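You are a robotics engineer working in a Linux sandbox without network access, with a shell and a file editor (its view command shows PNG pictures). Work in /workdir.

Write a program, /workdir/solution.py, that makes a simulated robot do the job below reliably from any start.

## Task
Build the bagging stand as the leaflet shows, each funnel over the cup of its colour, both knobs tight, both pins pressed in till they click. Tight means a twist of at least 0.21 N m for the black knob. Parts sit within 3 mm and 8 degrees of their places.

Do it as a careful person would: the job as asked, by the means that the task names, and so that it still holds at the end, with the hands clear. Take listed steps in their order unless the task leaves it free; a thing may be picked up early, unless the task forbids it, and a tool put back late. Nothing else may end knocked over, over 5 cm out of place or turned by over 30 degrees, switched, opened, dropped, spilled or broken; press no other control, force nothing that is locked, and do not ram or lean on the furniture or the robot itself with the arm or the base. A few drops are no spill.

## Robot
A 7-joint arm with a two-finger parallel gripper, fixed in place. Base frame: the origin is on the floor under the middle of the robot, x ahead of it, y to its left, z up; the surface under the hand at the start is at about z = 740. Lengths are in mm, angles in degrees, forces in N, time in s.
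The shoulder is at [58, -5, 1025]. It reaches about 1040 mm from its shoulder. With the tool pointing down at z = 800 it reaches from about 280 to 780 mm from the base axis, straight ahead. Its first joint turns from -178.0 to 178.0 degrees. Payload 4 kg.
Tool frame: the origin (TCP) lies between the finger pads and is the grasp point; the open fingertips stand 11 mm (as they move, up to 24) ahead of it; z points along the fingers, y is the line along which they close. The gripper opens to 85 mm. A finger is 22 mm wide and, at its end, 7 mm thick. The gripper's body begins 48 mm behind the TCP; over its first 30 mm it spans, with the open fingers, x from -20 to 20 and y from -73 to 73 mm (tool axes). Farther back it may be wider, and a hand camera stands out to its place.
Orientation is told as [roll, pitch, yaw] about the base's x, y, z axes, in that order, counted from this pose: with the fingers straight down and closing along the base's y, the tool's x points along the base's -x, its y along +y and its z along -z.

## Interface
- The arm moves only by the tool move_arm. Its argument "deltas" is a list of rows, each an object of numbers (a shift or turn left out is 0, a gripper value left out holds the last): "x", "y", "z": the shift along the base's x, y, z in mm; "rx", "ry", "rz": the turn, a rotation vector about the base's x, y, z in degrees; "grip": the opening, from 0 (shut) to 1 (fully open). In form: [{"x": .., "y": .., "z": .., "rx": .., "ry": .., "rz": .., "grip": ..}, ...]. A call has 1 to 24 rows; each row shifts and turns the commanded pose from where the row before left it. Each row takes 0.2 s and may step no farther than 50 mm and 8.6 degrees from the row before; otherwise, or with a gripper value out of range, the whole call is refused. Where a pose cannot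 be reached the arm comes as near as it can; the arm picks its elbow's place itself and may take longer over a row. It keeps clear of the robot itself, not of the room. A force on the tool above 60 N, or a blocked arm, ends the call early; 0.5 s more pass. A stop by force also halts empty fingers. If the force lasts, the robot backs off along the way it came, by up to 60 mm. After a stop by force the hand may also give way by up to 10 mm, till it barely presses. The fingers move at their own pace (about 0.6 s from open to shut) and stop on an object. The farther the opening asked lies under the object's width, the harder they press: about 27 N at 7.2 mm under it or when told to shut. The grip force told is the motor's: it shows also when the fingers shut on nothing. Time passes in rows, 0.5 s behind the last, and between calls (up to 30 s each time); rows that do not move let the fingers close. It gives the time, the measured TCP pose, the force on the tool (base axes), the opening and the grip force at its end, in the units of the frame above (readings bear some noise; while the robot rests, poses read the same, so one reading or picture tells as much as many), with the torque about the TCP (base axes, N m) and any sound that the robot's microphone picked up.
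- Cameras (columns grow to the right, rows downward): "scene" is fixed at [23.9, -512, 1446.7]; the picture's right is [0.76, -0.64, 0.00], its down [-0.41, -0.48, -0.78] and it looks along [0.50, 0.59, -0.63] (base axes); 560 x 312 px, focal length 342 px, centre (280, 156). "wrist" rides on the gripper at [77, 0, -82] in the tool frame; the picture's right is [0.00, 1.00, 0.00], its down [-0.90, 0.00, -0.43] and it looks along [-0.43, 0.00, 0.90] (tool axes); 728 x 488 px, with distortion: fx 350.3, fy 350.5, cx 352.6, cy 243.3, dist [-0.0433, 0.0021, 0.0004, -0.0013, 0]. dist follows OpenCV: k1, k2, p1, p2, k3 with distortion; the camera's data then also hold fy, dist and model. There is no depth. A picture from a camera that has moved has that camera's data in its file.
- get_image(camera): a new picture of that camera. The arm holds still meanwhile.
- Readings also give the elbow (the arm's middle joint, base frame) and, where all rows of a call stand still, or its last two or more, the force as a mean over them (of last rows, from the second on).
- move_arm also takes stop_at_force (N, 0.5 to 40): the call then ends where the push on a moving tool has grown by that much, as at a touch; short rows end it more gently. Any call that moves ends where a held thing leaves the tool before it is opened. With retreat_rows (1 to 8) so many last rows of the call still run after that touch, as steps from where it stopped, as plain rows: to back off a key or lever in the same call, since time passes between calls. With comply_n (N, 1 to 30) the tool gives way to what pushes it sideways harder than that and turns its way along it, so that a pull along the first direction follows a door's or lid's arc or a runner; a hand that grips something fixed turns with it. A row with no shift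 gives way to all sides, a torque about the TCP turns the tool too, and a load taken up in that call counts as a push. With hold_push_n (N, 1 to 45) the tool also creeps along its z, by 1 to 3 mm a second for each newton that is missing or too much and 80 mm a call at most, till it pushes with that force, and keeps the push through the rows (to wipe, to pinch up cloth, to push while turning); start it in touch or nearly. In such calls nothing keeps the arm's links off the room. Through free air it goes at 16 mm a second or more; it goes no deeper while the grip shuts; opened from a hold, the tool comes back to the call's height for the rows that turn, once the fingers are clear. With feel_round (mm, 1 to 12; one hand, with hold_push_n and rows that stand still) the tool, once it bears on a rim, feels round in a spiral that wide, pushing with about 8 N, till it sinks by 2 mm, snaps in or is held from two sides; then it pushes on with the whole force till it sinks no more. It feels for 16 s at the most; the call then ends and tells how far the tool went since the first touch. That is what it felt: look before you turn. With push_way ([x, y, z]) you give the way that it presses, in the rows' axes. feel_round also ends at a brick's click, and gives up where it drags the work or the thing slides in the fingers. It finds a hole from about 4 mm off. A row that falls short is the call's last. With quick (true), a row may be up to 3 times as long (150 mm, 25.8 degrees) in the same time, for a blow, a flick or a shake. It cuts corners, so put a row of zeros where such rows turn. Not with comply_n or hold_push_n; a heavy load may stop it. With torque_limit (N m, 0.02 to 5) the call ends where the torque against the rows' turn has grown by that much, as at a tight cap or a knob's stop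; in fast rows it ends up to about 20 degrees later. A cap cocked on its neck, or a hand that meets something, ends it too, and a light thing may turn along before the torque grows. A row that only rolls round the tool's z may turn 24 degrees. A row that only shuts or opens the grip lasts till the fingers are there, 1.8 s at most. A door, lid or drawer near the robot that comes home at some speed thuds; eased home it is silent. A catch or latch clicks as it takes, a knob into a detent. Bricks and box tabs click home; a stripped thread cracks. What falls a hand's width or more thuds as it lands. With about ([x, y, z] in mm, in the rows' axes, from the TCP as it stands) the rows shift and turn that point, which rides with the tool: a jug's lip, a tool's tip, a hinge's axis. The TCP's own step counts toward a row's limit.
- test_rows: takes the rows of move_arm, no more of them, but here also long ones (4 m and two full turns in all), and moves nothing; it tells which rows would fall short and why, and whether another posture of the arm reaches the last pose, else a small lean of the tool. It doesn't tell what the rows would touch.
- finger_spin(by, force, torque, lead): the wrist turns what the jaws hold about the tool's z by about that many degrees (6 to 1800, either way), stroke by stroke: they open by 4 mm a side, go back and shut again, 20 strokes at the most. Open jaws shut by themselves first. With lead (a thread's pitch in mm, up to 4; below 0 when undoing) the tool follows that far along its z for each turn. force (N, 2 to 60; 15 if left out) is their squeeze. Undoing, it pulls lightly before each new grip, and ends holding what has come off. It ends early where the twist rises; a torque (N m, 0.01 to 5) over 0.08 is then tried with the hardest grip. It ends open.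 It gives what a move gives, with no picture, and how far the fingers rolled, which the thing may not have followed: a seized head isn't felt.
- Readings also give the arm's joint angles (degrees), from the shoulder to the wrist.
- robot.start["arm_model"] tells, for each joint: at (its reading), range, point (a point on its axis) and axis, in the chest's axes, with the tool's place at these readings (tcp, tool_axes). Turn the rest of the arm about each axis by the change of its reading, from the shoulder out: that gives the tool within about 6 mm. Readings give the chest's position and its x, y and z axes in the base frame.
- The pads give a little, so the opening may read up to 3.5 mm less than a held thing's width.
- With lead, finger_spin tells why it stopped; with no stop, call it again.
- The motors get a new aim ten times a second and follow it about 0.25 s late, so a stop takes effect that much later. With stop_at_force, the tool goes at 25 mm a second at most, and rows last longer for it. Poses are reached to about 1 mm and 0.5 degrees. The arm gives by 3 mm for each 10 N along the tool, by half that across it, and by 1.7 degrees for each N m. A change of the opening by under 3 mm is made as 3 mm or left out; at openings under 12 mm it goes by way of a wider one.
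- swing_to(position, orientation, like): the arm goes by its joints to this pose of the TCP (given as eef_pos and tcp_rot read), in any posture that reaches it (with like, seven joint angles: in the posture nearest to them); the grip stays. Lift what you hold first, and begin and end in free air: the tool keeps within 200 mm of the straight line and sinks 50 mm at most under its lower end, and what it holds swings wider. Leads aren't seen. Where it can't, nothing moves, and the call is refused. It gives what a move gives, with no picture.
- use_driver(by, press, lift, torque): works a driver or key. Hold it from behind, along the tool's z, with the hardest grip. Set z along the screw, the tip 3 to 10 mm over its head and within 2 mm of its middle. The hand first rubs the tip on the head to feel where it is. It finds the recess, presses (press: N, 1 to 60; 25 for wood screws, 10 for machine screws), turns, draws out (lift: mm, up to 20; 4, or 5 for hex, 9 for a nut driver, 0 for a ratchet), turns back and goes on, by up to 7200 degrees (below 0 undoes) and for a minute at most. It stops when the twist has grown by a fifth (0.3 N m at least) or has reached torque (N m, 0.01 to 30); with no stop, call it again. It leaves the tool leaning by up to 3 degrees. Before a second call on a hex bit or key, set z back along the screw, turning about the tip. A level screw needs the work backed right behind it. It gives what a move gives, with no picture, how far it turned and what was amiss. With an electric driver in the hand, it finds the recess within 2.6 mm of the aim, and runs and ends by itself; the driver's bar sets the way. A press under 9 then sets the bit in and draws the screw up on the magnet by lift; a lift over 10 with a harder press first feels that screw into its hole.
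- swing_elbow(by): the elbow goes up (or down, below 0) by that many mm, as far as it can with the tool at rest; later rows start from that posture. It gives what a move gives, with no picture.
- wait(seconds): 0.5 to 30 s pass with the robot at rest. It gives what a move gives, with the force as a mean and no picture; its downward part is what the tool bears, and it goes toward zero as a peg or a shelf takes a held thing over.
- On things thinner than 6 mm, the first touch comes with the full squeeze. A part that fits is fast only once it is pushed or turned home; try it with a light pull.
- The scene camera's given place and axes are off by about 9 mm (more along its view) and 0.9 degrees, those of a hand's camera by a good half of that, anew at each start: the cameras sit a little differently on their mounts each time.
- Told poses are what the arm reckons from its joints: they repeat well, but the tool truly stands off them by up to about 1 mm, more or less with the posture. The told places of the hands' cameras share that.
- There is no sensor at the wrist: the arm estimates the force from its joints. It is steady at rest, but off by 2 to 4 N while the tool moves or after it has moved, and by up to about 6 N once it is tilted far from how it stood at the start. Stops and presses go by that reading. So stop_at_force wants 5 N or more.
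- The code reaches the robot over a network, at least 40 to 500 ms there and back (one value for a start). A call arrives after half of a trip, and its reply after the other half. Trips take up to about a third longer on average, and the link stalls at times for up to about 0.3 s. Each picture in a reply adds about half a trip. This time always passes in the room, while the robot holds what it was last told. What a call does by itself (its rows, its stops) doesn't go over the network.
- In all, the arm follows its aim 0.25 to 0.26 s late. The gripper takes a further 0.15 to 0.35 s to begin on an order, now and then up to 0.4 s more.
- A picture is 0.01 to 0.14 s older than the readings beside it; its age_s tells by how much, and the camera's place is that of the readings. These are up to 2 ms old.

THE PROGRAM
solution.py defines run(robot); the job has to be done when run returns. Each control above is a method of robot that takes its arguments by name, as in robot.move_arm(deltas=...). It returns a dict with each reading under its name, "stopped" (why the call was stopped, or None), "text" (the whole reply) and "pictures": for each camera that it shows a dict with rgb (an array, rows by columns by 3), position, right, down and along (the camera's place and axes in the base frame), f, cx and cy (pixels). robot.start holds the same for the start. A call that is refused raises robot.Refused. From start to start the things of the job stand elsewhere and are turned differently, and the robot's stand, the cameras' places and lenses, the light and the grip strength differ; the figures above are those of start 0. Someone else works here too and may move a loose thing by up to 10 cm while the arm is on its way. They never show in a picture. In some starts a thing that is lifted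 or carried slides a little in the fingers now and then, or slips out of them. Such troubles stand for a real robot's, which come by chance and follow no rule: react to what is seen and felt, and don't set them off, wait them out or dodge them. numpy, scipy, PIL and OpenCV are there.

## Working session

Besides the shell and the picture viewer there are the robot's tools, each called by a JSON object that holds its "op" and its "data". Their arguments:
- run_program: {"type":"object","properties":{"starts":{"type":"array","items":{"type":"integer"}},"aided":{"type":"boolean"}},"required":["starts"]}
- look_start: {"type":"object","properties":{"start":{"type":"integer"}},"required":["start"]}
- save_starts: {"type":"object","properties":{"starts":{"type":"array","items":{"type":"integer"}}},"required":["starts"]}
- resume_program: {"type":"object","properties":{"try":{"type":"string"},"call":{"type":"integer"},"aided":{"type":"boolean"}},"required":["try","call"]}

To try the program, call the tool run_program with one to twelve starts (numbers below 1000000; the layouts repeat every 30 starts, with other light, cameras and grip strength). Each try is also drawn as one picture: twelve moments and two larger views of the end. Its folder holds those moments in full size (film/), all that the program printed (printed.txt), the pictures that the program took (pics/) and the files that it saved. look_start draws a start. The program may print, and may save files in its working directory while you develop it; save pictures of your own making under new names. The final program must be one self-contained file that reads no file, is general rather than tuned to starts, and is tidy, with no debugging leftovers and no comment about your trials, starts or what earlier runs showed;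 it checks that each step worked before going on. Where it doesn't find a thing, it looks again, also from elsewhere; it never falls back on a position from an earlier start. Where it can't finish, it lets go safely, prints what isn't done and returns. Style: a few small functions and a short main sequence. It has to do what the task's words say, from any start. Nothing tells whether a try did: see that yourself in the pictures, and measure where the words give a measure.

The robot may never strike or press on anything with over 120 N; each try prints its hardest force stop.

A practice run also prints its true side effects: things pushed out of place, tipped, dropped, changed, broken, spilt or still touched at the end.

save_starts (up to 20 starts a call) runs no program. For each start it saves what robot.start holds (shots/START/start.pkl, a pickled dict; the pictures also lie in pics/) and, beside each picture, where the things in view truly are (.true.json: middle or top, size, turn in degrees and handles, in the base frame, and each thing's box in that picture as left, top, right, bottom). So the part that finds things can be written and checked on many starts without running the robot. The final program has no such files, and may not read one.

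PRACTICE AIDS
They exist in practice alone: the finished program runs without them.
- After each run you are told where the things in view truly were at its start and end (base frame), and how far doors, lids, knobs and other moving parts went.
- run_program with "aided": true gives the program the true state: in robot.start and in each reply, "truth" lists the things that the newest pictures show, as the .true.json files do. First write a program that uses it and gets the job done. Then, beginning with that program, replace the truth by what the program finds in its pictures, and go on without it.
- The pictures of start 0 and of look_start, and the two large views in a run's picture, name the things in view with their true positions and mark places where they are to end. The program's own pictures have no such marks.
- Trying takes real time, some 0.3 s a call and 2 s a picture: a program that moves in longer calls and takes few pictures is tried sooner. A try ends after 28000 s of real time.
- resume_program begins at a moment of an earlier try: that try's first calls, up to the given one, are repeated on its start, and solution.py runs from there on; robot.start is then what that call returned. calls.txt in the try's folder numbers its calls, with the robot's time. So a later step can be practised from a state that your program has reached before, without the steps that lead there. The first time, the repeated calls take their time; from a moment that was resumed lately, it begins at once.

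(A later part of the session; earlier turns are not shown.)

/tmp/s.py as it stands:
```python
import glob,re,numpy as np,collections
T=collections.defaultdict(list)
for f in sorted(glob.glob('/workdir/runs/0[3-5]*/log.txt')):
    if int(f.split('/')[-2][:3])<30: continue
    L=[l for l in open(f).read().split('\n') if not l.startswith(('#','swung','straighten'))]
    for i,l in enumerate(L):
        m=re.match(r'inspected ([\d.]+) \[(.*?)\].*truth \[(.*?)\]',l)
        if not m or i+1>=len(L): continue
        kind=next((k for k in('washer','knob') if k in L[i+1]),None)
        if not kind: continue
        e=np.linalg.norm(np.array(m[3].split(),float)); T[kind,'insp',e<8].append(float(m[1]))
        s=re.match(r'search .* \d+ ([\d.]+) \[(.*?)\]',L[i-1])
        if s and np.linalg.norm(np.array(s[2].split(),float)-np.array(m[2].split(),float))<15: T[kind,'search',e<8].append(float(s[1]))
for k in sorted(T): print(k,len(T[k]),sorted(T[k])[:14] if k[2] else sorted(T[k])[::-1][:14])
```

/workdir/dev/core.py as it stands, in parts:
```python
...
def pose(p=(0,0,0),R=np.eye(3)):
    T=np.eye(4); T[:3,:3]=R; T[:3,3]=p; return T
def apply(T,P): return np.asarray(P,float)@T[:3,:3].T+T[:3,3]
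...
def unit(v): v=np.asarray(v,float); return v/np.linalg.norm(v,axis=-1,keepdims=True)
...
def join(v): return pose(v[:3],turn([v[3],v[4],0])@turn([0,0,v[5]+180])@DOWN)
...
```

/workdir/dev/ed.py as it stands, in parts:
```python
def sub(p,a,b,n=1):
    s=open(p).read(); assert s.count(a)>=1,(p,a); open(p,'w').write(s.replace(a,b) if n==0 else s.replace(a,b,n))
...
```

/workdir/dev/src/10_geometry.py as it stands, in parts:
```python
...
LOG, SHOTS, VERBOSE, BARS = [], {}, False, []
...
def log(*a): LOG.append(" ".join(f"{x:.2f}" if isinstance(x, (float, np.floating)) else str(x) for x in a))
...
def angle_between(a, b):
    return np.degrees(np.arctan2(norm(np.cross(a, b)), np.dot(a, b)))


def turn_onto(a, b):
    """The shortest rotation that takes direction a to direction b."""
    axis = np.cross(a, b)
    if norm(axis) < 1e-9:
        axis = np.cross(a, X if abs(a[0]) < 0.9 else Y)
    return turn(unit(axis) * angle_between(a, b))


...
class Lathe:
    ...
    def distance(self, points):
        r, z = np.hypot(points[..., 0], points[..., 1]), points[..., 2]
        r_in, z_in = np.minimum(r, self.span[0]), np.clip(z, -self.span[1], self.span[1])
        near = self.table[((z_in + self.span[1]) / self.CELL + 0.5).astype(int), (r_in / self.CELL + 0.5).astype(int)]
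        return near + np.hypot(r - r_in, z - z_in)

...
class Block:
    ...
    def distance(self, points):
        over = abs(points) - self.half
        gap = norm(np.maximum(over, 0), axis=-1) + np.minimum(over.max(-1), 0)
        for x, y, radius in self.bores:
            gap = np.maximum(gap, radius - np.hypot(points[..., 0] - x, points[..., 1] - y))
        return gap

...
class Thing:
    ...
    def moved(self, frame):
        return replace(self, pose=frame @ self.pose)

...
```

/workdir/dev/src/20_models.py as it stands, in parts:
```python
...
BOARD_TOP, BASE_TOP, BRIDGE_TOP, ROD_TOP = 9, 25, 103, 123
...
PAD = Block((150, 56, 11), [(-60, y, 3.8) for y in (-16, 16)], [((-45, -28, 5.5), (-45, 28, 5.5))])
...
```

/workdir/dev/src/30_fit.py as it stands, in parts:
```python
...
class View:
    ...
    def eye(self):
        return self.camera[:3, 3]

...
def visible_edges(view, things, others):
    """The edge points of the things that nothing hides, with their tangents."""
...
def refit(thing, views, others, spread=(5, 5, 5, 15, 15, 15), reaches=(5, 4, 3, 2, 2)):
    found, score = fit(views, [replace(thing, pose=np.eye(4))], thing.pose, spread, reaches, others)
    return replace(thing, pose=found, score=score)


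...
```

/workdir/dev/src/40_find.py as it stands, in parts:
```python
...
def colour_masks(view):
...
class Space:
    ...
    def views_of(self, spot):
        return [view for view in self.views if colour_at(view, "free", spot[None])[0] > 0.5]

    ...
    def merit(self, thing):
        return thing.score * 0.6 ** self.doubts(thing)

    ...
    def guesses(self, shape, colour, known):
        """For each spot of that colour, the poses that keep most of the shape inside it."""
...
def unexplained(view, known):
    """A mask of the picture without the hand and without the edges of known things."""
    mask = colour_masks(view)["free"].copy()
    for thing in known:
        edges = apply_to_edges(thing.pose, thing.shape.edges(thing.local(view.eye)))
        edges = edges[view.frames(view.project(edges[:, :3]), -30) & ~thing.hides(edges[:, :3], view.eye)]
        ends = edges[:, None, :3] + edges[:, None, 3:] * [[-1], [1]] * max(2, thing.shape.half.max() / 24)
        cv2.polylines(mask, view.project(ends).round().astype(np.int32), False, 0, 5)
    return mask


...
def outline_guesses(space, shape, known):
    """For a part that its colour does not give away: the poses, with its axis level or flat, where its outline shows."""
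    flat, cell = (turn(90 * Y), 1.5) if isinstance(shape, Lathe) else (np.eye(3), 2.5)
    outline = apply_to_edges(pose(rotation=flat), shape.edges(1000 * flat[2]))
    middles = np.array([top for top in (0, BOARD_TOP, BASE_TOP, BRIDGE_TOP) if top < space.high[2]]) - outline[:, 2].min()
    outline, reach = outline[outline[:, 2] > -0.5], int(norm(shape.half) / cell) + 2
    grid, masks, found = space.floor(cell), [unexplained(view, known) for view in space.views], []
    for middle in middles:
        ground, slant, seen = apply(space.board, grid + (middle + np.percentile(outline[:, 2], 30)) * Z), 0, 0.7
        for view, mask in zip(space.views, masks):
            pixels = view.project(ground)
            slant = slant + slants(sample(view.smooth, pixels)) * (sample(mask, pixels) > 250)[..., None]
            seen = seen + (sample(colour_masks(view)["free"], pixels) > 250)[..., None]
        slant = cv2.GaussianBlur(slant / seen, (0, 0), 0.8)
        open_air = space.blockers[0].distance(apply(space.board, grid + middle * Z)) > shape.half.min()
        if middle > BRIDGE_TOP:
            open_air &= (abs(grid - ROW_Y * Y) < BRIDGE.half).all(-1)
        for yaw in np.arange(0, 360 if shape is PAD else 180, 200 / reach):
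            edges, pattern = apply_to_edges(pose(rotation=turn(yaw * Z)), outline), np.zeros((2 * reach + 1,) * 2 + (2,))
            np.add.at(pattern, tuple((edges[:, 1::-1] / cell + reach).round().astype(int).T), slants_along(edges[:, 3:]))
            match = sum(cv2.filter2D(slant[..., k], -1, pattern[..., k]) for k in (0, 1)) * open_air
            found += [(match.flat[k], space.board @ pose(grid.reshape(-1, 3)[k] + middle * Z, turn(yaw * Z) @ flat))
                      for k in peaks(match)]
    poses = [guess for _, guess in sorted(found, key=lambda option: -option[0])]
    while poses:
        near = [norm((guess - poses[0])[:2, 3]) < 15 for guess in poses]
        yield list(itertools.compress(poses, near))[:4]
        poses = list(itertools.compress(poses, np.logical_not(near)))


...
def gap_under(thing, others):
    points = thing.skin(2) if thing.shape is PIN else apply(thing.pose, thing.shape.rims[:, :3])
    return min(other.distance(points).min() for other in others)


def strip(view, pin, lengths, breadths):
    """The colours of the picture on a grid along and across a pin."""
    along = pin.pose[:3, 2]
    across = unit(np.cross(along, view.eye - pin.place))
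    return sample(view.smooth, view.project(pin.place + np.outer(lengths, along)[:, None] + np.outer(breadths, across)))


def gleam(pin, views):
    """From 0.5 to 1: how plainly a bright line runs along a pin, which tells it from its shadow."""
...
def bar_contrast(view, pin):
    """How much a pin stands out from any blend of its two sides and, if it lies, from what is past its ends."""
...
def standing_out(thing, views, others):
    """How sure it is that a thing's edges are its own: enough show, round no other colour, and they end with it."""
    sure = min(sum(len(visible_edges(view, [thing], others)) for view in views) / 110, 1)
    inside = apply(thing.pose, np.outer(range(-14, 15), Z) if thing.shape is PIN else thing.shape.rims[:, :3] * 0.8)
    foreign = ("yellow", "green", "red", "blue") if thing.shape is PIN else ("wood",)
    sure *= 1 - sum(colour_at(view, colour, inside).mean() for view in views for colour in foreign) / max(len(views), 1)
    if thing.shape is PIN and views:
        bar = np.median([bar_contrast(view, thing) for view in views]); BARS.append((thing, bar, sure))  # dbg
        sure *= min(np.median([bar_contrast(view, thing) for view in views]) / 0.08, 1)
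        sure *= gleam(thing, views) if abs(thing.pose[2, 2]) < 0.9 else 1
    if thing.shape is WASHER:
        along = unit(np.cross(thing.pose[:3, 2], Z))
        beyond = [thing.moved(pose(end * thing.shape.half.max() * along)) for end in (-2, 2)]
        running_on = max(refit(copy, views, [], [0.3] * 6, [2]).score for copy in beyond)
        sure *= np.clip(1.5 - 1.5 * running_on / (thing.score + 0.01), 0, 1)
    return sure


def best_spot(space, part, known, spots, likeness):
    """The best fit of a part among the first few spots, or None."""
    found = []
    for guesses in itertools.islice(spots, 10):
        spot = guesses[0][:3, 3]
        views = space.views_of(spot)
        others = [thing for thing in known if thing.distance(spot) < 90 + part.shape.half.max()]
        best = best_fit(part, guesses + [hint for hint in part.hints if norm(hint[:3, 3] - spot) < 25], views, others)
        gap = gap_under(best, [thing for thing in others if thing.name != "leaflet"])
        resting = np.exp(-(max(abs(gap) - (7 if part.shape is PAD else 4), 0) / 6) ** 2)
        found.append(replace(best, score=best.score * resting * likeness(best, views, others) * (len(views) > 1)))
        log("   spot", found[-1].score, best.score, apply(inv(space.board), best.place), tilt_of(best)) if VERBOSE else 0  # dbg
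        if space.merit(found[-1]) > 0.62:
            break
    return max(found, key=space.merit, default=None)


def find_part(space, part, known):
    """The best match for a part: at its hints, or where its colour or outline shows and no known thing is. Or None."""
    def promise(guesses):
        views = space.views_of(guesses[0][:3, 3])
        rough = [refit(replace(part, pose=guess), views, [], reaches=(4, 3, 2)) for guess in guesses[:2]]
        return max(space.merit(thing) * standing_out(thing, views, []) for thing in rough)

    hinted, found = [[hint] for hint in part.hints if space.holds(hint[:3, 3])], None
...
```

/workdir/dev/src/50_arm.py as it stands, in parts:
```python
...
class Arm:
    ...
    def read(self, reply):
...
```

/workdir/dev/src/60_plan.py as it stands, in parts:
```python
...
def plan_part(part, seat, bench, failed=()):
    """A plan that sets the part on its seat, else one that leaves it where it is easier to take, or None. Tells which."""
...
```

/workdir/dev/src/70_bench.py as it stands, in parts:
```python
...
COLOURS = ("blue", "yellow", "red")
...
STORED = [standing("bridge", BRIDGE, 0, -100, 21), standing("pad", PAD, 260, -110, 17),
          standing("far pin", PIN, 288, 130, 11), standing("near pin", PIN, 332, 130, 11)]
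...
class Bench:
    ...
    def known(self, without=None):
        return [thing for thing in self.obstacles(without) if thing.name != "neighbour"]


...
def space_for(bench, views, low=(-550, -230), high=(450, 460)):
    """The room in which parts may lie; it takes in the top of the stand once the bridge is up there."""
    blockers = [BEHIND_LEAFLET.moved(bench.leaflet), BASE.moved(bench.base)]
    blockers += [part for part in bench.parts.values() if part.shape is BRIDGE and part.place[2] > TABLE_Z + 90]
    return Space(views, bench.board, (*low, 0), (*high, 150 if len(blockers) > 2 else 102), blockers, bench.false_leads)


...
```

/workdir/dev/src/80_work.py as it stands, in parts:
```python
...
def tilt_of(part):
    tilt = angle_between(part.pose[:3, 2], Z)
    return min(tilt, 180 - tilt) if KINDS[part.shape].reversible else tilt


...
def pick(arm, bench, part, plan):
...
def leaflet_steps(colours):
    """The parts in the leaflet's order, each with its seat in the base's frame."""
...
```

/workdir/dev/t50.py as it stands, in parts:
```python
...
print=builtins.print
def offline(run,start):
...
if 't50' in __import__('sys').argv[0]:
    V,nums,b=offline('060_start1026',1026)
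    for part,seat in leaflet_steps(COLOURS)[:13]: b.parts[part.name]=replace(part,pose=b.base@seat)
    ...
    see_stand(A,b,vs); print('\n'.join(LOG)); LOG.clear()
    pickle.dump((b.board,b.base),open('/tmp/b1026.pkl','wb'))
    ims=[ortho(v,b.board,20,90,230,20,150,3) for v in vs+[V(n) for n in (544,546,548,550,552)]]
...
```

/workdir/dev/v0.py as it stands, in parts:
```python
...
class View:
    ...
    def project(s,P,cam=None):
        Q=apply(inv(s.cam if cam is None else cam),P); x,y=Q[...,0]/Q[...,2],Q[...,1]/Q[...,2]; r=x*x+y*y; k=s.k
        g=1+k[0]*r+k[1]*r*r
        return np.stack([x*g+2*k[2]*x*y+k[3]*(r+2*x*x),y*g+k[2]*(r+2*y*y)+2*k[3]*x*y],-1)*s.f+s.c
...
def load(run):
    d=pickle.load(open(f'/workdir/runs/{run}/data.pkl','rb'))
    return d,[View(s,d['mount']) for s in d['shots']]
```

View /tmp/a.png

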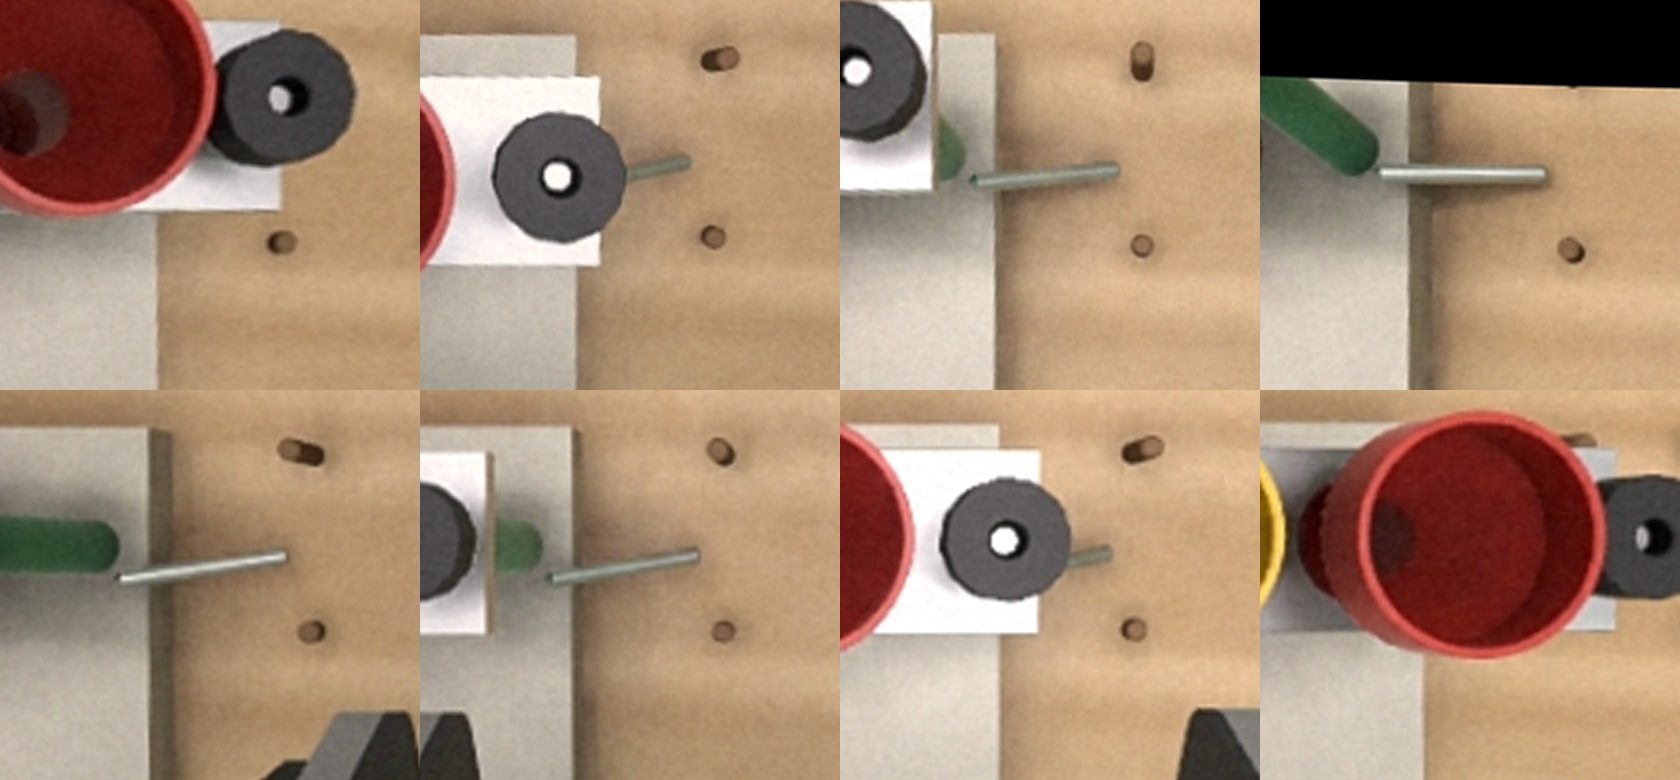

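```bash
cd /workdir && cat > dev/t51.py <<'E'
exec(open('/workdir/dev/t50.py').read())
V,nums,b=offline('060_start1026',1026); b.board,b.base=pickle.load(open('/tmp/b1026.pkl','rb'))
for part,seat in leaflet_steps(COLOURS)[:13]: b.parts[part.name]=replace(part,pose=b.base@seat)
for p in STORED[1:]:
    if p.name!='far pin': b.parts[p.name]=p.moved(b.board)
t,seat=leaflet_steps(COLOURS)[13]
t=replace(t,hints=[b.board@t.pose,b.base@seat])
near=[V(n) for n in (514,516,518)]; surv=[V(n) for n in range(536,557,2)]
a,c=np.array([134,84,31.]),np.array([182,93,12.])
true=replace(t,pose=b.board@pose((a+c)/2,turn_onto(Z,unit(a-c))))
true=refit(true,near+surv,b.known(),reaches=(6,5,4,3,2,2))
print('true',true.score,apply(inv(b.board),true.place),tilt_of(true),gap_under(true,b.known()))
def sp(V,m):
    rays=[(v.eye,v.camera[:3,2]) for v in V[:3]]; Am=sum(np.eye(3)-np.outer(a,a) for e,a in rays); spot=np.linalg.solve(Am,sum((np.eye(3)-np.outer(a,a))@e for e,a in rays))
    mid=apply(inv(b.board),spot)[:2]; return space_for(b,V,mid-m,mid+m)
if 't51' in __import__('sys').argv[0]:
  VERBOSE=True
  for name,space in (('near',sp(near,175)),('survey',space_for(b,surv))):
    vs=space.views_of(true.place)
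    r=refit(true,vs,b.known()); print(name,len(vs),r.score,standing_out(r,vs,b.known()),[round(float(bar_contrast(v,r)),2) for v in vs],gleam(r,vs))
    LOG.clear(); t0=time.time(); f=find_part(space,t,b.known()); print('\n'.join(LOG)); print(round(time.time()-t0),'s',f.score,apply(inv(b.board),f.place))
  LOG.clear(); plan,direct=plan_part(true,b.base@seat,b,[]); print(plan and (plan.cost,direct,angle_between(plan.pick[:3,2],-Z)))
E
python dev/t51.py
```

```text
true 0.4975336521720229 [157.15  89.93  14.03] 56.65779897840808 -4.493131388484692
near 3 0.5797456560516029 0.37192874279889193 [0.04, 0.07, 0.19] 1.0
   spot 0.00 0.00 [-61.63  27.4   39.  ] 0.00
   spot 0.16 0.58 [109.34 249.3   23.29] 67.59
   spot 0.02 0.58 [-24.33 219.87  25.65] 117.00
   spot 0.00 0.54 [ 15.22 221.25  35.04] 87.78
   spot 0.17 0.35 [-45.66 228.22  28.08] 12.54
   spot 0.09 0.43 [157.89 251.34  27.57] 17.09
   spot 0.01 0.60 [-85.38 210.79  17.68] 89.82
   spot 0.03 0.48 [ 55.87 253.9   12.85] 15.50
   spot 0.45 0.45 [ 26.67 230.39   8.17] 75.23
   spot 0.09 0.88 [226.11 252.76   1.92] 89.51
6 s 0.4524856220057425 [ 26.67 230.39   8.17]
survey 9 0.5346830373622081 0.8027646307565172 [0.18, 0.26, 0.35, 0.26, 0.29, 0.21, 0.03, 0.02, 0.18] 1.0
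   spot 0.37 0.37 [287.46 131.27  40.63] 6.64
   spot 0.00 0.31 [-65.61  23.29  11.9 ] 176.62
   spot 0.01 0.67 [109.4  247.89  26.46] 106.19
   spot 0.03 0.60 [155.81 258.26  34.08] 25.42
   spot 0.00 0.00 [254. 298.  26.] 0.00
   spot 0.00 0.48 [438.98  86.56   1.07] 162.78
   spot 0.04 0.62 [-21.45 220.97  20.54] 100.55
   spot 0.00 0.52 [-89.09 213.05  30.69] 107.57
   spot 0.00 0.42 [137.89 247.2   28.67] 70.34
   spot 0.00 0.00 [ 23.  266.5  26. ] 0.00
12 s 0.3687787974717668 [287.46 131.27  40.63]
(np.float64(12.909678590420171), False, np.float64(21.351596502925517))
```

```bash
cd /workdir && cp -r dev/src /tmp/src_v3 && cat dev/ed.py && sed -n 60,214p dev/src/10_geometry.py && (time python dev/t40.py 2>&1 | grep -v spot)
```

```text
def sub(p,a,b,n=1):
    s=open(p).read(); assert s.count(a)>=1,(p,a); open(p,'w').write(s.replace(a,b) if n==0 else s.replace(a,b,n))
def cut(p,a,b,new):
    s=open(p).read(); i=s.index(a); j=s.index(b,i) if b else len(s); open(p,'w').write(s[:i]+new+s[j:])
G,MO,FI,F,A,P,B,W,M=['/workdir/dev/src/%s.py'%n for n in ('10_geometry','20_models','30_fit','40_find','50_arm','60_plan','70_bench','80_work','90_main')]

def nudge(six):
    return pose(six[:3], turn(six[3:]))


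def apply(frame, points):
    return np.asarray(points, float) @ frame[:3, :3].T + frame[:3, 3]


def apply_to_edges(frame, edges):
    return np.c_[apply(frame, edges[:, :3]), edges[:, 3:] @ frame[:3, :3].T]


def ring(radius, height, count):
    """Points on a level circle and their tangents."""
    angles = (np.arange(count) + 0.5) * 2 * np.pi / count
    out = np.c_[np.cos(angles), np.sin(angles), np.zeros(count)]
    return np.c_[radius * out + height * Z, -out[:, 1], out[:, 0], out[:, 2]]


def stroke(a, b, spacing=2.5):
    """Points on a straight edge and their tangents."""
    count = int(np.clip(norm(b - a) / spacing, 1, 24))
    share = (np.arange(count)[:, None] + 0.5) / count
    return np.c_[a + share * (b - a), np.tile(unit(b - a), (count, 1))]


class Lathe:
    """A solid of revolution about z, from the (radius, height) corners of its section."""
    CELL = 0.1

    def __init__(self, *section):
        self.section = np.array(section, float)
        radius, height = self.section.max(0)
        self.section[:, 1] -= height / 2
        self.half = np.array([radius, radius, height / 2])
        self.span = self.half[1:] + 4
        solid = np.zeros((int(2 * self.span[1] / self.CELL) + 2, int(self.span[0] / self.CELL) + 2), np.uint8)
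        cv2.fillPoly(solid, [np.round((self.section + [0, self.span[1]]) / self.CELL).astype(np.int32)], 1)
        self.table = self.CELL * (ndimage.distance_transform_edt(1 - solid) - ndimage.distance_transform_edt(solid))
        self.rims = np.vstack([ring(r, z, int(np.clip(2.2 * r, 10, 48))) for r, z in self.section if r > 0])
        self.hull = self.rims[:, :3]

    def distance(self, points):
        r, z = np.hypot(points[..., 0], points[..., 1]), points[..., 2]
        r_in, z_in = np.minimum(r, self.span[0]), np.clip(z, -self.span[1], self.span[1])
        near = self.table[((z_in + self.span[1]) / self.CELL + 0.5).astype(int), (r_in / self.CELL + 0.5).astype(int)]
        return near + np.hypot(r - r_in, z - z_in)

    def edges(self, eye):
        """Its rims, and the lines where its flanks turn away from the eye."""
        found = [self.rims]
        for (r1, z1), (r2, z2) in zip(self.section, self.section[1:]):
            if z2 - z1 > 3:
                cosine = (r1 + (r2 - r1) / (z2 - z1) * (eye[2] - z1)) / (np.hypot(*eye[:2]) + 1e-9)
                for side in (-1, 1) if abs(cosine) < 1 else ():
                    angle = np.arctan2(eye[1], eye[0]) + side * np.arccos(cosine)
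                    out = np.array([np.cos(angle), np.sin(angle), 0])
                    found.append(stroke(r1 * out + z1 * Z, r2 * out + z2 * Z))
        return np.vstack(found)

    @lru_cache(maxsize=32)
    def skin(self, spacing):
        outline = np.vstack([np.linspace(a, b, 1 + int(norm(b - a) / spacing), endpoint=False)
                             for a, b in zip(self.section, np.roll(self.section, -1, 0))])
        return np.vstack([ring(r, z, 6 + int(6.3 * r / spacing))[:, :3] for r, z in outline if r > 0])


class Block:
    """A box about the origin, with (x, y, radius) bores along z."""

    def __init__(self, size, bores=(), lines=()):
        self.half, self.bores = np.array(size) / 2, bores
        self.hull = np.array(list(itertools.product((-1, 1), repeat=3))) * self.half
        pairs = [(a, b) for a, b in itertools.combinations(self.hull, 2) if np.count_nonzero(a - b) == 1]
        rims = [stroke(np.array(a, float), np.array(b, float)) for a, b in [*pairs, *lines]]
        for (x, y, radius), side in itertools.product(bores, (-1, 1)):
            rims.append(ring(radius, side * self.half[2], int(np.clip(2.2 * radius, 16, 32))) + [x, y, 0, 0, 0, 0])
        self.rims = np.vstack(rims)

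    def distance(self, points):
        over = abs(points) - self.half
        gap = norm(np.maximum(over, 0), axis=-1) + np.minimum(over.max(-1), 0)
        for x, y, radius in self.bores:
            gap = np.maximum(gap, radius - np.hypot(points[..., 0] - x, points[..., 1] - y))
        return gap

    def edges(self, eye):
        return self.rims

    @lru_cache(maxsize=32)
    def skin(self, spacing):
        grid = np.array(list(itertools.product(*[np.linspace(-h, h, 2 + int(2 * h / spacing)) for h in self.half])))
        return grid[np.isclose(abs(grid), self.half).any(1)]


@dataclass(eq=False)
class Thing:
    name: str
    shape: object
    pose: np.ndarray
    colour: str = ""
    score: float = 0.0
    checked: bool = False   # whether its pose is known well enough to take it
    hints: tuple = ()       # poses in which it may well be found
    grazable: float = 0.0   # by how much its berth may be cut

    @property
    def place(self):
        return self.pose[:3, 3]

    @property
    def corners(self):
        return apply(self.pose, self.shape.hull)

    @cached_property
    def bounds(self):
        return self.corners.min(0), self.corners.max(0)

    def skin(self, spacing):
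        """Points all over its outside."""
        return apply(self.pose, self.shape.skin(spacing))

    def moved(self, frame):
        return replace(self, pose=frame @ self.pose)

    def local(self, points):
        return (points - self.place) @ self.pose[:3, :3]

    def distance(self, points):
        return self.shape.distance(self.local(points)) + self.grazable

    def hides(self, points, eye):
        """Which of the points lie behind this thing, seen from the eye."""
        start = self.local(points)
        way = self.local(eye) - start
        cuts = (np.array([-1, 1])[:, None, None] * self.shape.half - start) / (way + 1e-9)
        enter, leave = np.maximum(cuts.min(0).max(1), 0), np.minimum(cuts.max(0).min(1), 1)
        hidden = leave > enter
        if hidden.any():
            along = np.linspace(enter[hidden], leave[hidden], 32)[..., None]
            hidden[hidden] = (self.shape.distance(start[hidden] + along * way[hidden]) < -0.25).any(0)
        return hidden


def box(name, low, high, bores=()):
    low, high = np.array(low, float), np.array(high, float)
    middle = (low + high) / 2
    return Thing(name, Block(abs(high - low), [(x - middle[0], y - middle[1], r) for x, y, r in bores]), pose(middle))


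def standing(name, shape, x, y, z):
    return Thing(name, shape, pose((x, y, z + shape.half[2])))


Traceback (most recent call last):
  File "/workdir/dev/t40.py", line 16, in <module>
    redo('042_start307',2,'DROP red cup','red cup'); redo('042_start307',2,'DROP red cup','red cup',3,kind='inspect')
    ~~~~^^^^^^^^^^^^^^^^^^^^^^^^^^^^^^^^^^^^^^^^^^^
  File "/workdir/dev/t40.py", line 7, in redo
    V=[view_of(run,c,d) for c in looks(run,pat)[skip:skip+n]]
       ~~~~~~~^^^^^^^^^
  File "<string>", line 53, in view_of
KeyError: 212
real	0m0.420s
user	0m0.593s
sys	0m0.030s
```

```bash
cd /workdir && cat dev/src/60_plan.py; grep -l "DROP.*pin\|pin is not in the fingers" runs/*/log.txt
```

```text
# ---------------------------------------------------------------- planning grasps

@dataclass(frozen=True, eq=False)
class Kind:
    """How a kind of part is handled. It is held across its own y axis, spun about its z as the hold says."""
    entry: float            # how far above its seat it begins to engage
    holds: tuple            # (x, z, spin): where the pads take it, best first
    depths: tuple           # how far the fingertips reach past that point, best first
    lean: float             # the most that the hand may lean when it sets the part in
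    reversible: bool = False
    sides: tuple = (0,)     # how far off the pads' middle that point may lie
    rights: tuple = ()      # tilts from which it falls flat by itself
    cant: float = 0         # how far it is rolled towards the robot on the way in, to keep the hand off the bridge


OFF_MIDDLE = (0, 4, -4, 7, -7)
KINDS = {CUP: Kind(12, ((0, 14, 0), (0, 4, 0)), (12, 6), 25),
         TUBE: Kind(ROD_TOP - BASE_TOP, ((0, 22, 0), (0, 8, 0), (0, -8, 0)), (14, 7, 3, 0), 25, True),
         BRIDGE: Kind(ROD_TOP - BASE_TOP - 70, ((0, 0, 0),), (9, 2.5), 15, True),
         WASHER: Kind(ROD_TOP - BRIDGE_TOP, ((0, 0, 0),), (2.8, 1, -1), 15, True, OFF_MIDDLE, (22, 45)),
         KNOB: Kind(8, ((0, 3, 0),), (7, 4, 1), 0, False, OFF_MIDDLE),
         FUNNEL: Kind(20, ((0, 23, 0), (0, -25, 0)), (12, 6), 25),
         PIN: Kind(12, ((0, 16, 0), (0, 2, 0), (0, -14, 0)), (10, 7, 5, 2, 1), 55, False, (0, 9, -9)),
         PAD: Kind(40, tuple((x, 0, spin) for x in (-36, 36) for spin in (0, 180)), (3, 1), 35, cant=5.5),
         KEEPER: Kind(29, ((0, 0, 0), (0, 0, 90)), (4.5, 2.5, 0.5), 25, True, OFF_MIDDLE, (20, 38))}
RELEASE = 7     # how much the fingers open to let go
SPOUT = 26      # the width of a funnel's narrow end
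LEANS = sorted({side * lean for lean in (0, 12, 24, 35, 45, 55, 66, 78, 90, 102, 114, 125, 135, 145) for side in (-1, 1)})


@dataclass(frozen=True, eq=False)
class Grasp:
    tool: np.ndarray        # in the part's frame
    width: float
    lean: float = 0
    cost: float = 0
    firm: bool = True       # whether the part can be pushed into a hole with it


@dataclass
class Plan:
    grasp: Grasp
    opening: float          # of the fingers on the way to the part
    pick: np.ndarray        # the tool's pose on the part
    place: np.ndarray       # the tool's pose with the part at its goal
    cost: float

    @property
    def goal(self):
        return self.place @ inv(self.grasp.tool)


@lru_cache(maxsize=None)
def symmetries(shape):
    """The turns that leave a part as it is."""
    spins = range(0, 360, 15) if isinstance(shape, Lathe) else (0,) if shape is PAD else (0, 180)
    flips = (0, 180) if KINDS[shape].reversible else (0,)
    return np.array([pose(rotation=turn(flip * X) @ turn(spin * Z)) for flip in flips for spin in spins])


@lru_cache(maxsize=None)
def grasps(shape):
    """All ways to hold a kind of part, cheapest first."""
    kind, found = KINDS[shape], []
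    for (i, (x, z, spin)), (j, depth), lean, side in itertools.product(enumerate(kind.holds), enumerate(kind.depths),
                                                                       LEANS, kind.sides):
        width = SPOUT if shape is FUNNEL and z < 0 else round(2 * abs(turn(spin * Z)[:, 1]) @ shape.half)
        tool = pose((x, 0, z), turn(spin * Z) @ turn(lean * Y) @ TOOL_DOWN) @ pose((side, 0, depth - fingertip(width)))
        if room_for(tool, hand_skin(width + 4), [Thing("part", shape, np.eye(4))], 3) >= 0:
            shaft = apply(inv(tool), np.outer(np.arange(-25, 24), Z))
            firm = shape is not PIN or (abs(shaft) < (11, 1, fingertip(width))).all(1).sum() > 11
            found.append(Grasp(tool, width, lean, 0.3 * i + 0.6 * j + abs(lean) / 20 + abs(side) / 7 + 2 * (not firm), firm))
    return sorted(found, key=lambda grasp: grasp.cost)


def hidden_share(part, tool, obstacles):
    """How much of a part the obstacles hide from the hand camera, or nearly so."""
    points, eyes = part.corners[::1 + len(part.corners) // 16], apply(tool, CAMERA_AT + np.outer((-14, 0, 14), Y))
    near = [thing for thing in obstacles if thing.bounds[1][2] > part.place[2] and thing.distance(part.place) < 100]
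    return np.mean([np.any([np.zeros(len(points), bool)] + [thing.hides(points, eye) for thing in near], 0) for eye in eyes])


def plausible(tools, width, obstacles):
    """Which of the tool poses point down enough and keep the hand's corners out of the large obstacles."""
    corners = np.vstack([part.corners for part in hand(width) if isinstance(part.shape, Block)])
    kept = np.flatnonzero(tools[:, 2, 2] < -0.53)
    for thing in [thing for thing in obstacles if thing.shape.half.max() > 130]:
        points = corners @ tools[kept, :3, :3].transpose(0, 2, 1) + tools[kept, None, :3, 3]
        kept = kept[thing.distance(points).min(1) > 0.5]
    return kept


def best_tool(part, poses, grasp, opening, ways, obstacles):
    """Of these poses of a grasped part, the hand's most comfortable one with room for the fingers and the ways out."""
    best, tools = (np.inf, None), poses @ grasp.tool
    shut, opened = hand_skin(grasp.width), hand_skin(round(opening))
    body, fingers = opened[opened[:, 2] < -15], opened[opened[:, 2] >= -15]
    rated = [(posture(tools[k])[1] + (angle_between(tools[k, :3, 2], -Z) / 50) ** 2, k)
             for k in plausible(tools, grasp.width, obstacles)]
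    for cost, k in sorted(rated):
        if cost + 0.1 >= best[0]:
            break
        tool, thing = tools[k], replace(part, pose=poses[k])
        checks = [(tool, shut, obstacles)] + [(way(tool), opened, [*obstacles, thing]) for way in ways]
        if all(room_for(*check, 3) >= 0 and np.isfinite(posture(check[0])[1]) for check in checks):
            tall = [other for other in obstacles if other.bounds[1][2] > apply(tool, fingers[:, :3])[:, 2].min()]
            cost += (12 - min(room_for(way(tool), body, obstacles, 12) for way in ways)) / 6
            cost += (5 - room_for(tool, fingers, tall, 5)) / 3 + 3 * hidden_share(thing, ways[-1](tool), obstacles)
            best = min(best, (cost, tool), key=lambda option: option[0])
    return best


def raised(height):
    return lambda tool: pose(height * Z) @ tool


def drawn_back(distance):
    return lambda tool: tool @ pose(-distance * Z)


def placing(part, goals, obstacles, entry=0, most_lean=180):
    """Gives a function that tells, for a grasp, the cost and the tool's pose to set the part at the best of the goals."""
    ways_out = [raised(h) for h in (entry + 25, *np.linspace(0, entry + 10, 2 + int(entry / 15)))]
    poses = (np.reshape(goals, (-1, 1, 4, 4)) @ symmetries(part.shape)).reshape(-1, 4, 4)

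    @lru_cache(maxsize=None)
    def place(grasp):
        allowed = poses[(abs(grasp.lean) <= most_lean) & (grasp.firm | (poses[:, 2, 2] < 0.5))]
        return best_tool(part, allowed, grasp, grasp.width + RELEASE, ways_out, obstacles)

    return place


def plan_move(part, place, obstacles, failed=()):
    """The best way to take a part and to place it, or None. Grasps that have failed before count as dearer."""
    best, ways_in = None, [raised(20)] + [drawn_back(d) for d in (0, 15, 45)]
    for grasp, gap in itertools.product(grasps(part.shape), (16, 8)):
        cost = grasp.cost + (16 - gap) / 8 + 1.5 * failed.count(grasp)
        if best and cost + 0.3 >= best.cost or place(grasp)[1] is None:
            continue
        cost += place(grasp)[0]
        if best is None or cost < best.cost:
            extra, pick = best_tool(part, part.pose @ symmetries(part.shape), grasp, grasp.width + gap, ways_in, obstacles)
            if pick is not None and (best is None or cost + extra < best.cost):
                best = Plan(grasp, grasp.width + gap, pick, place(grasp)[1], cost + extra)
    return best


def roomy_spots(bench, obstacles):
    """The few spots on the base or the board with most room round them, each with what it lies on and what stands up."""
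    found = []
    for support in (BASE, BOARD):
        top = support.bounds[1][2]
        spots = np.array([(x, y, top) for x in range(-340, 341, 10) for y in range(-130, 131, 10)])
        spots = spots[(abs(support.local(spots)) < support.shape.half + (-35, -35, 1)).all(1)]
        higher = [thing for thing in obstacles if thing.bounds[1][2] > bench.board[2, 3] + top + 2]
        above = apply(bench.board, spots + np.array([12, 60, 110])[:, None, None] * Z)
        rooms = np.min([thing.distance(above).min(0) for thing in higher]
                       + [norm(above[0] - spot, axis=1) - 15 for spot in bench.uneven], 0)
        comforts = np.minimum(rooms, 90) - abs(norm(above[0, :, :2], axis=1) - 540) / 8
        found += [(comfort, spot, support, higher) for comfort, spot, room in zip(comforts, spots, rooms) if room > 30]
    chosen = []
    for _, *option in sorted(found, key=lambda option: -option[0]):
        chosen += [option] if len(chosen) < 4 and all(norm(option[0] - other[0]) > 60 for other in chosen) else []
    return chosen


def free_spots(part, tilts, bench, obstacles):
    """Poses, a little above the ground, in which the part can be left with one of these tilts."""
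    holders = [bench.board @ stored.pose for stored in STORED if stored.name == part.name and tilts[0] == 0]
    if holders:
        return holders
    axes = [Y] if isinstance(part.shape, Lathe) else [X, Y]
    ways = [turn(yaw * Z) @ turn(tilt * axis) for tilt in tilts for axis in axes
            for yaw in range(0, 360, 45 if tilt or len(axes) > 1 else 360)]
    skin, found = np.pad(part.shape.skin(8), ((0, 0), (0, 1))), []
    for (spot, support, higher), way in itertools.product(roomy_spots(bench, obstacles), ways):
        there = pose(spot + (3 - (part.shape.hull @ way.T)[:, 2].min()) * Z, way)
        foot = apply(there, part.shape.hull * 1.15) * (1, 1, 0) + (spot[2] - 4) * Z
        if np.mean(support.distance(foot) < 0) > 0.97 and room_for(bench.board @ there, skin, higher) > 12:
            found.append(bench.board @ there)
    return found


def ledges(bench):
    """Poses in which a pin lies with its point well out over an edge, where the fingers can get round it."""
    edges = ([(bench.base, (side * 142, y, BASE_TOP), side * X) for side in (-1, 1) for y in (-5, 25)]
             + [(bench.base, (x, -27, BASE_TOP), -Y) for x in (30, 100)]
             + [(bench.board, (-300 + side * 22, y, 31), side * X) for side in (-1, 1) for y in (-15, 75)]
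             + [(bench.board, (310, 130 + side * 10, 24.5), side * Y) for side in (-1, 1)])
    return [frame @ pose(edge - 7 * out + 6 * Z, turn_onto(Z, out)) for frame, edge, out in edges]


def canted(seat, shape):
    """The pose in which a part is brought onto its seat."""
    cant = KINDS[shape].cant
    return seat @ pose(shape.half[1] * np.sin(np.radians(cant)) * Z, turn(cant * X))


def plan_staging(part, to_seat, bench, obstacles, failed):
    """A plan that stands the part up on a free spot or, failing that, lays it down where it is easiest to go on from."""
    def onward_cost(goal):
        there = replace(part, pose=raised(-3)(goal))
        plan = plan_move(there, to_seat if part.shape is PIN else uprights[-1], obstacles)
        return plan.cost if plan else 99

    if not plan_move(part, lambda grasp: (0, grasp.tool), obstacles):
        return None
    tilts = 0, *KINDS[part.shape].rights
    uprights = [placing(part, free_spots(part, [tilt], bench, obstacles), obstacles) for tilt in tilts]
    plan = None
    for upright in uprights:
        plan = plan or plan_move(part, upright, obstacles, failed)
    if plan:
        return plan
    skin = np.pad(part.shape.skin(8), ((0, 0), (0, 1)))
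    edges = [goal for goal in ledges(bench) if part.shape is PIN and room_for(goal, skin, obstacles) > 2]
    ranked = sorted(free_spots(part, [90], bench, obstacles) + edges, key=onward_cost)
    for goals in (ranked[:2], ranked[2:6], ranked[6:]):
        plan = plan or plan_move(part, placing(part, goals, obstacles), obstacles, failed)
    return plan


def plan_part(part, seat, bench, failed=()):
    """A plan that sets the part on its seat, else one that leaves it where it is easier to take, or None. Tells which."""
    kind = KINDS[part.shape]
    to_seat = placing(part, [canted(seat, part.shape)], bench.obstacles(part), kind.entry, kind.lean)
    for grazable in (0, 1.2):
        obstacles = [replace(thing, grazable=grazable) for thing in bench.obstacles(part)]
        direct = plan_move(part, to_seat, obstacles, failed)
        plan = direct or plan_staging(part, to_seat, bench, obstacles, failed)
        if plan:
            break
    return plan, plan is direct


def touching(point, lean):
    """The tool poses with that lean in which the lowest of the shut fingertips lies on a point, most comfortable first."""
    tips, found = hand_skin(0)[:, :3], []
    for bearing, yaw in itertools.product(range(0, 360, 15 if lean else 360), range(0, 360, 15)):
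        rotation = turn(lean * turn(bearing * Z)[0]) @ turn(yaw * Z) @ TOOL_DOWN
        heights = tips @ rotation[2]
        found.append(pose(point, rotation) @ pose(-tips[heights < heights.min() + 0.5].mean(0)))
    return sorted(found, key=lambda tool: posture(tool)[1])


def plan_drag(part, obstacles):
    """The poses in which the shut fingertips, laid on a part, draw it towards the open and the robot, or None."""
    def awkwardness(shift):
        crowding = np.maximum(20 - np.min([wall.distance(skin + shift) for wall in walls], 0), 0)
        return crowding.mean() + norm((part.place + shift)[:2]) / 20

    skin, walls = part.skin(3), [thing for thing in obstacles if thing.bounds[1][2] > part.place[2] + 2]
    way = 20 * min([turn(yaw * Z)[0] for yaw in range(0, 360, 15)], key=awkwardness)
    tops = skin[skin[:, 2] > skin[:, 2].max() - 2]
    for lean in (0, 12, 24, 35, 45):
        for start in touching(tops[norm(tops - part.place, axis=1).argmin()], lean):
            tools = [pose(share * way) @ start for share in np.linspace(0, 1, 10)]
            ends = [raised(35)(start), *tools[::3]]
            if all(np.isfinite(posture(end)[1]) and room_for(end, hand_skin(0), obstacles, 3) >= 0 for end in ends):
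                return tools


runs/037_start206/log.txt
runs/038_start211/log.txt
runs/038_start223/log.txt
runs/039_start211/log.txt
runs/039_start64/log.txt
runs/039_start68/log.txt
runs/039_start84/log.txt
runs/041_start223/log.txt
runs/041_start64/log.txt
runs/041_start68/log.txt
runs/041_start84/log.txt
runs/042_start300/log.txt
runs/042_start305/log.txt
runs/048_start320/log.txt
runs/048_start329/log.txt
runs/049_start331/log.txt
runs/049_start345/log.txt
runs/049_start347/log.txt
```

```bash
cd /workdir && for r in $(grep -l "search .* pin" runs/*/log.txt | cut -d/ -f2); do echo "$r pics $(ls runs/$r/pics/*_wrist.png 2>/dev/null | wc -l) looks $(grep -c ' look$' runs/$r/log.txt) states $(ls runs/$r | grep state | tr -d 'a-z.' | sort -n | tr '\n' ' ' | tail -c 12) shots $(ls runs/$r/shots.pkl 2>/dev/null | wc -l)"; done; df -h /workdir | tail -1
```

```text
024_start84 pics 0 looks 32 states 98 99  shots 1
034_start155 pics 0 looks 126 states 13 14 15 16  shots 1
034_start161 pics 0 looks 105 states 13 14 15 16  shots 1
037_start206 pics 0 looks 105 states 13 14 15 16  shots 1
038_start211 pics 0 looks 161 states 11 12 13 14  shots 1
038_start223 pics 0 looks 236 states 11 12 13 14  shots 1
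039_start211 pics 0 looks 139 states 0  shots 1
039_start64 pics 0 looks 175 states 0  shots 1
039_start68 pics 0 looks 280 states 0  shots 1
039_start84 pics 0 looks 243 states 0  shots 1
041_start223 pics 0 looks 90 states 0  shots 1
041_start64 pics 0 looks 64 states 0  shots 1
041_start68 pics 0 looks 80 states 0  shots 1
041_start84 pics 0 looks 65 states 0  shots 1
042_start300 pics 0 looks 135 states 13 14 15 16  shots 1
042_start305 pics 0 looks 405 states 11 12 13 14  shots 1
048_start320 pics 0 looks 184 states 13 14 15 16  shots 1
048_start329 pics 0 looks 130 states 13 14 15 16  shots 1
049_start331 pics 0 looks 165 states 13 14 15 16  shots 1
049_start345 pics 0 looks 253 states 13 14 15 16  shots 1
049_start347 pics 0 looks 159 states 13 14 15 16  shots 1
/dev/vda        252G  2.8G   79G   4% /
```

```bash
cd /workdir && for r in $(ls runs); do n=$(ls runs/$r/pics/ 2>/dev/null | wc -l); [ $n -gt 0 ] && echo -n "$r:$n "; done; echo; ls runs/049_start345; cat dev/x9.py; cat dev/x10.py; cat dev/story.sh
```

```text
002_start1:2 056_start1020:186 056_start1021:198 056_start1022:1470 056_start1023:248 057_start1022:126 059_start1022:272 060_start1024:222 060_start1025:196 060_start1026:762 060_start1027:230 
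calls.txt
film.png
log.txt
printed.txt
shots.pkl
solution.py
state0.pkl
state1.pkl
state10.pkl
state11.pkl
state12.pkl
state13.pkl
state14.pkl
state15.pkl
state16.pkl
state2.pkl
state3.pkl
state4.pkl
state5.pkl
state6.pkl
state7.pkl
state8.pkl
state9.pkl
steps = leaflet_steps(colours)
for part, seat in steps[5:6] + steps[10:13]:
    bench.parts["ghost " + part.name] = replace(part, name="ghost", pose=bench.base @ seat)
import builtins as _b
globals()["ATTEMPTS"] = 1
for part, seat in steps[13:15]:
    log("=== pin", part.name)
    try: install(arm, bench, part, seat)
    except Trouble as t: _b.print(t)
steps = leaflet_steps(colours)
for part, seat in steps[:7]:
    bench.parts[part.name] = replace(part, pose=bench.base @ seat, checked=True)
bench.parts.pop("right washer", None)
import builtins as _b
install.__globals__["ATTEMPTS"] = 9
try: install(arm, bench, *steps[7])
except Trouble as t: _b.print(t)
#!/bin/bash
# story.sh RUN [from-pattern] [lines] : drops, searches, troubles
sed -n "/${2:-^=== state0}/,\$p" /workdir/runs/$1/log.txt | grep -E "^(DROP|search|inspected|close look|plan|TROUBLE|seated|Trace)" | sed -E 's/\[\[.*\]\]//; s/ +/ /g; s/([0-9]\.[0-9])[0-9]+ /\1 /g; s/([0-9]{2})\.[0-9]*/\1/g; s/leans//; s/\[ /[/g; s/stopped on the way.*left the tool.*/slip/' | cut -c1-105 | head -${3:-40}
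```

```bash
cd /workdir && cat > /tmp/e.py <<'E'
exec(open('/workdir/dev/ed.py').read())
sub(F,'''    """A mask of the picture without the hand and without the edges of known things."""
    mask = colour_masks(view)["free"].copy()
    for thing in known:
''','''    """A mask of the picture without the hand, the leaflet's print and the edges of known things."""
    mask = colour_masks(view)["free"].copy()
    for thing in known:
        if thing.name == "leaflet":
            sheet = thing.shape.rims[thing.shape.rims[:, 2] > thing.shape.half[2] - 1, :3]
            cv2.fillConvexPoly(mask, cv2.convexHull(view.project(apply(thing.pose, sheet * (0.97, 0.95, 1))).astype(np.int32)), 0)
''')
sub(F,'''    middles = np.array([top for top in (0, BOARD_TOP, BASE_TOP, BRIDGE_TOP) if top < space.high[2]]) - outline[:, 2].min()
''','''    tops = 0, BOARD_TOP, (BOARD_TOP + BASE_TOP) / 2, BASE_TOP, BRIDGE_TOP
    middles = np.array([top for top in tops if top < space.high[2]]) - outline[:, 2].min()
''')
sub(F,'''def strip(view, pin''','''def resting(thing, others):
    """From 0 to 1: how nearly a thing lies on something, neither in the air nor sunk in."""
    gap = gap_under(thing, [other for other in others if other.name != "leaflet"])
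    return np.exp(-(max(abs(gap) - (7 if thing.shape is PAD else 4), 0) / 6) ** 2)


def strip(view, pin''')
sub(F,'''        gap = gap_under(best, [thing for thing in others if thing.name != "leaflet"])
        resting = np.exp(-(max(abs(gap) - (7 if part.shape is PAD else 4), 0) / 6) ** 2)
        found.append(replace(best, score=best.score * resting * likeness(best, views, others) * (len(views) > 1)))
''','''        sure = resting(best, others) * likeness(best, views, others) * (len(views) > 1)
        found.append(replace(best, score=best.score * sure))
''')
sub(F,'''        others = [thing for thing in known if thing.distance(spot) < 90 + part.shape.half.max()]
''','''        others = [thing for thing in known if thing.distance(spot) < 90 + part.shape.half.max()]
''')
sub(F,'''    sure = min(sum(len(visible_edges(view, [thing], others)) for view in views) / 110, 1)
''','''    counts = [len(visible_edges(view, [thing], others)) for view in views]
    views, sure = [view for view, count in zip(views, counts) if count > 0.7 * max(counts)], min(sum(counts) / 110, 1)
''')
sub(F,'''        views = space.views_of(guesses[0][:3, 3])
        rough = [refit(replace(part, pose=guess), views, [], reaches=(4, 3, 2)) for guess in guesses[:2]]
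        return max(space.merit(thing) * standing_out(thing, views, []) for thing in rough)
''','''        spot = guesses[0][:3, 3]
        views, others = space.views_of(spot), [thing for thing in known if thing.distance(spot) < 100]
        rough = [refit(replace(part, pose=guess), views, others, reaches=(4, 3, 2)) for guess in guesses[:2]]
        log("   promise", apply(inv(space.board), spot), [(round(float(t.score), 2), round(float(resting(t, others)), 2), round(float(standing_out(t, views, others)), 2)) for t in rough]) if VERBOSE == 2 else 0  # dbg
        return max(space.merit(thing) * resting(thing, others) * standing_out(thing, views, others) for thing in rough)
''')
E
python /tmp/e.py; sed -i 's/VERBOSE=True/VERBOSE=2/' dev/t51.py; python dev/t51.py | awk '/promise/{n++; if (n<12 || $0 ~ /\[1[3-8][0-9]\..* (8|9)[0-9]\./) print n, $0; next} {n=0; print}'
```

```text
true 0.4975336521720229 [157.15  89.93  14.03] 56.65779897840808 -4.493131388484692
near 3 0.5797456560516029 0.41818181818181815 [0.04, 0.07, 0.19] 1.0
1    promise [226.07 246.03   2.85] [(0.31, 1.0, 0.53), (0.42, 1.0, 0.23)]
2    promise [ 176.57 -100.47   11.85] [(0.26, 1.0, 0.07), (0.24, 1.0, 0.07)]
3    promise [142.07 231.03   2.85] [(0.35, 0.45, 0.15), (0.3, 1.0, 0.36)]
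4    promise [-72.43 208.53   2.85] [(0.29, 1.0, 0.5), (0.31, 0.42, 0.4)]
5    promise [176.57 235.53   2.85] [(0.31, 1.0, 0.11), (0.41, 1.0, 0.25)]
6    promise [194.57 237.03   2.85] [(0.29, 1.0, 0.25), (0.35, 1.0, 0.43)]
7    promise [ 19.07 217.53   2.85] [(0.36, 0.95, 0.04), (0.3, 0.86, 0.44)]
8    promise [116.57 229.53   2.85] [(0.42, 1.0, 0.2), (0.65, 0.81, 0.01)]
9    promise [ 77.57 225.03   2.85] [(0.41, 0.67, 0.12), (0.33, 1.0, 0.42)]
10    promise [-87.43 202.53  11.85] [(0.32, 0.61, 0.41), (0.27, 0.24, 0.56)]
11    promise [ 49.07 222.03   2.85] [(0.0, 0.74, 0.01), (0.38, 0.99, 0.36)]
33    promise [161.57  84.03  11.85] [(0.44, 1.0, 0.27), (0.0, 1.0, 0.0)]
   spot 0.00 0.00 [-61.63  27.4   39.  ] 0.00
   spot 0.00 0.00 [147.79  45.77   2.84] 83.67
   spot 0.09 0.88 [226.11 252.76   1.92] 89.51
   spot 0.08 0.86 [223.14 252.32   2.21] 89.17
   spot 0.08 0.83 [207.41 250.5    2.33] 87.24
   spot 0.10 0.58 [-90.08 216.88   4.5 ] 86.59
   spot 0.09 0.75 [ 88.23 236.98   3.35] 90.41
   spot 0.11 0.70 [ 61.83 234.13   3.25] 88.87
   spot 0.07 0.44 [160.42  83.99   8.38] 90.05
   spot 0.04 0.56 [ -33.18 -112.82   11.1 ] 146.27
6 s 0.10503759867792552 [ 61.83 234.13   3.25]
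survey 9 0.5346830373622081 1.0 [0.18, 0.26, 0.35, 0.26, 0.29, 0.21, 0.03, 0.02, 0.18] 1.0
1    promise [335.   -30.5   19.85] [(0.45, 1.0, 0.36), (0.42, 1.0, 0.33)]
2    promise [269.   -72.5   11.85] [(0.25, 1.0, 0.06), (0.23, 1.0, 0.06)]
3    promise [-206.5   -99.5    19.85] [(0.2, 1.0, 0.05), (0.22, 0.99, 0.04)]
4    promise [-151.   -228.5    11.85] [(0.38, 0.95, 0.57), (0.34, 0.49, 0.29)]
5    promise [233.   238.    11.85] [(0.32, 0.89, 0.42), (0.42, 0.98, 0.5)]
6    promise [-116.5    62.5    27.85] [(0.24, 1.0, 0.04), (0.0, 0.65, 0.0)]
7    promise [249.5  -69.5   27.85] [(0.3, 0.73, 0.07), (0.3, 0.73, 0.05)]
8    promise [192.5  236.5    2.85] [(0.21, 0.99, 0.24), (0.29, 1.0, 0.07)]
9    promise [-98.5   59.5   27.85] [(0.12, 1.0, 0.04), (0.12, 1.0, 0.04)]
10    promise [-70.   208.     2.85] [(0.28, 1.0, 0.05), (0.3, 1.0, 0.41)]
11    promise [-47.5  211.     2.85] [(0.34, 0.96, 0.17), (0.32, 0.86, 0.29)]
29    promise [161.    89.5   11.85] [(0.49, 0.77, 0.66), (0.43, 0.98, 0.52)]
   spot 0.37 0.37 [287.46 131.27  40.63] 6.64
   spot 0.00 0.31 [-65.61  23.29  11.9 ] 176.62
   spot 0.52 0.58 [455.82 144.25  31.79] 169.11
   spot 0.00 0.48 [438.98  86.56   1.07] 162.78
   spot 0.06 0.45 [ 162.86 -236.48   38.21] 18.60
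   spot 0.47 0.52 [158.19  90.03  16.78] 101.49
   spot 0.07 0.52 [235.98 251.34   5.8 ] 96.63
   spot 0.05 0.47 [-145.68 -230.92   10.66] 85.07
   spot 0.09 0.58 [178.87 245.6    6.21] 77.07
   spot 0.06 0.52 [340.09 -28.43  21.03] 90.79
15 s 0.5166765114306116 [455.82 144.25  31.79]
(np.float64(12.909678590420171), False, np.float64(21.351596502925517))
```

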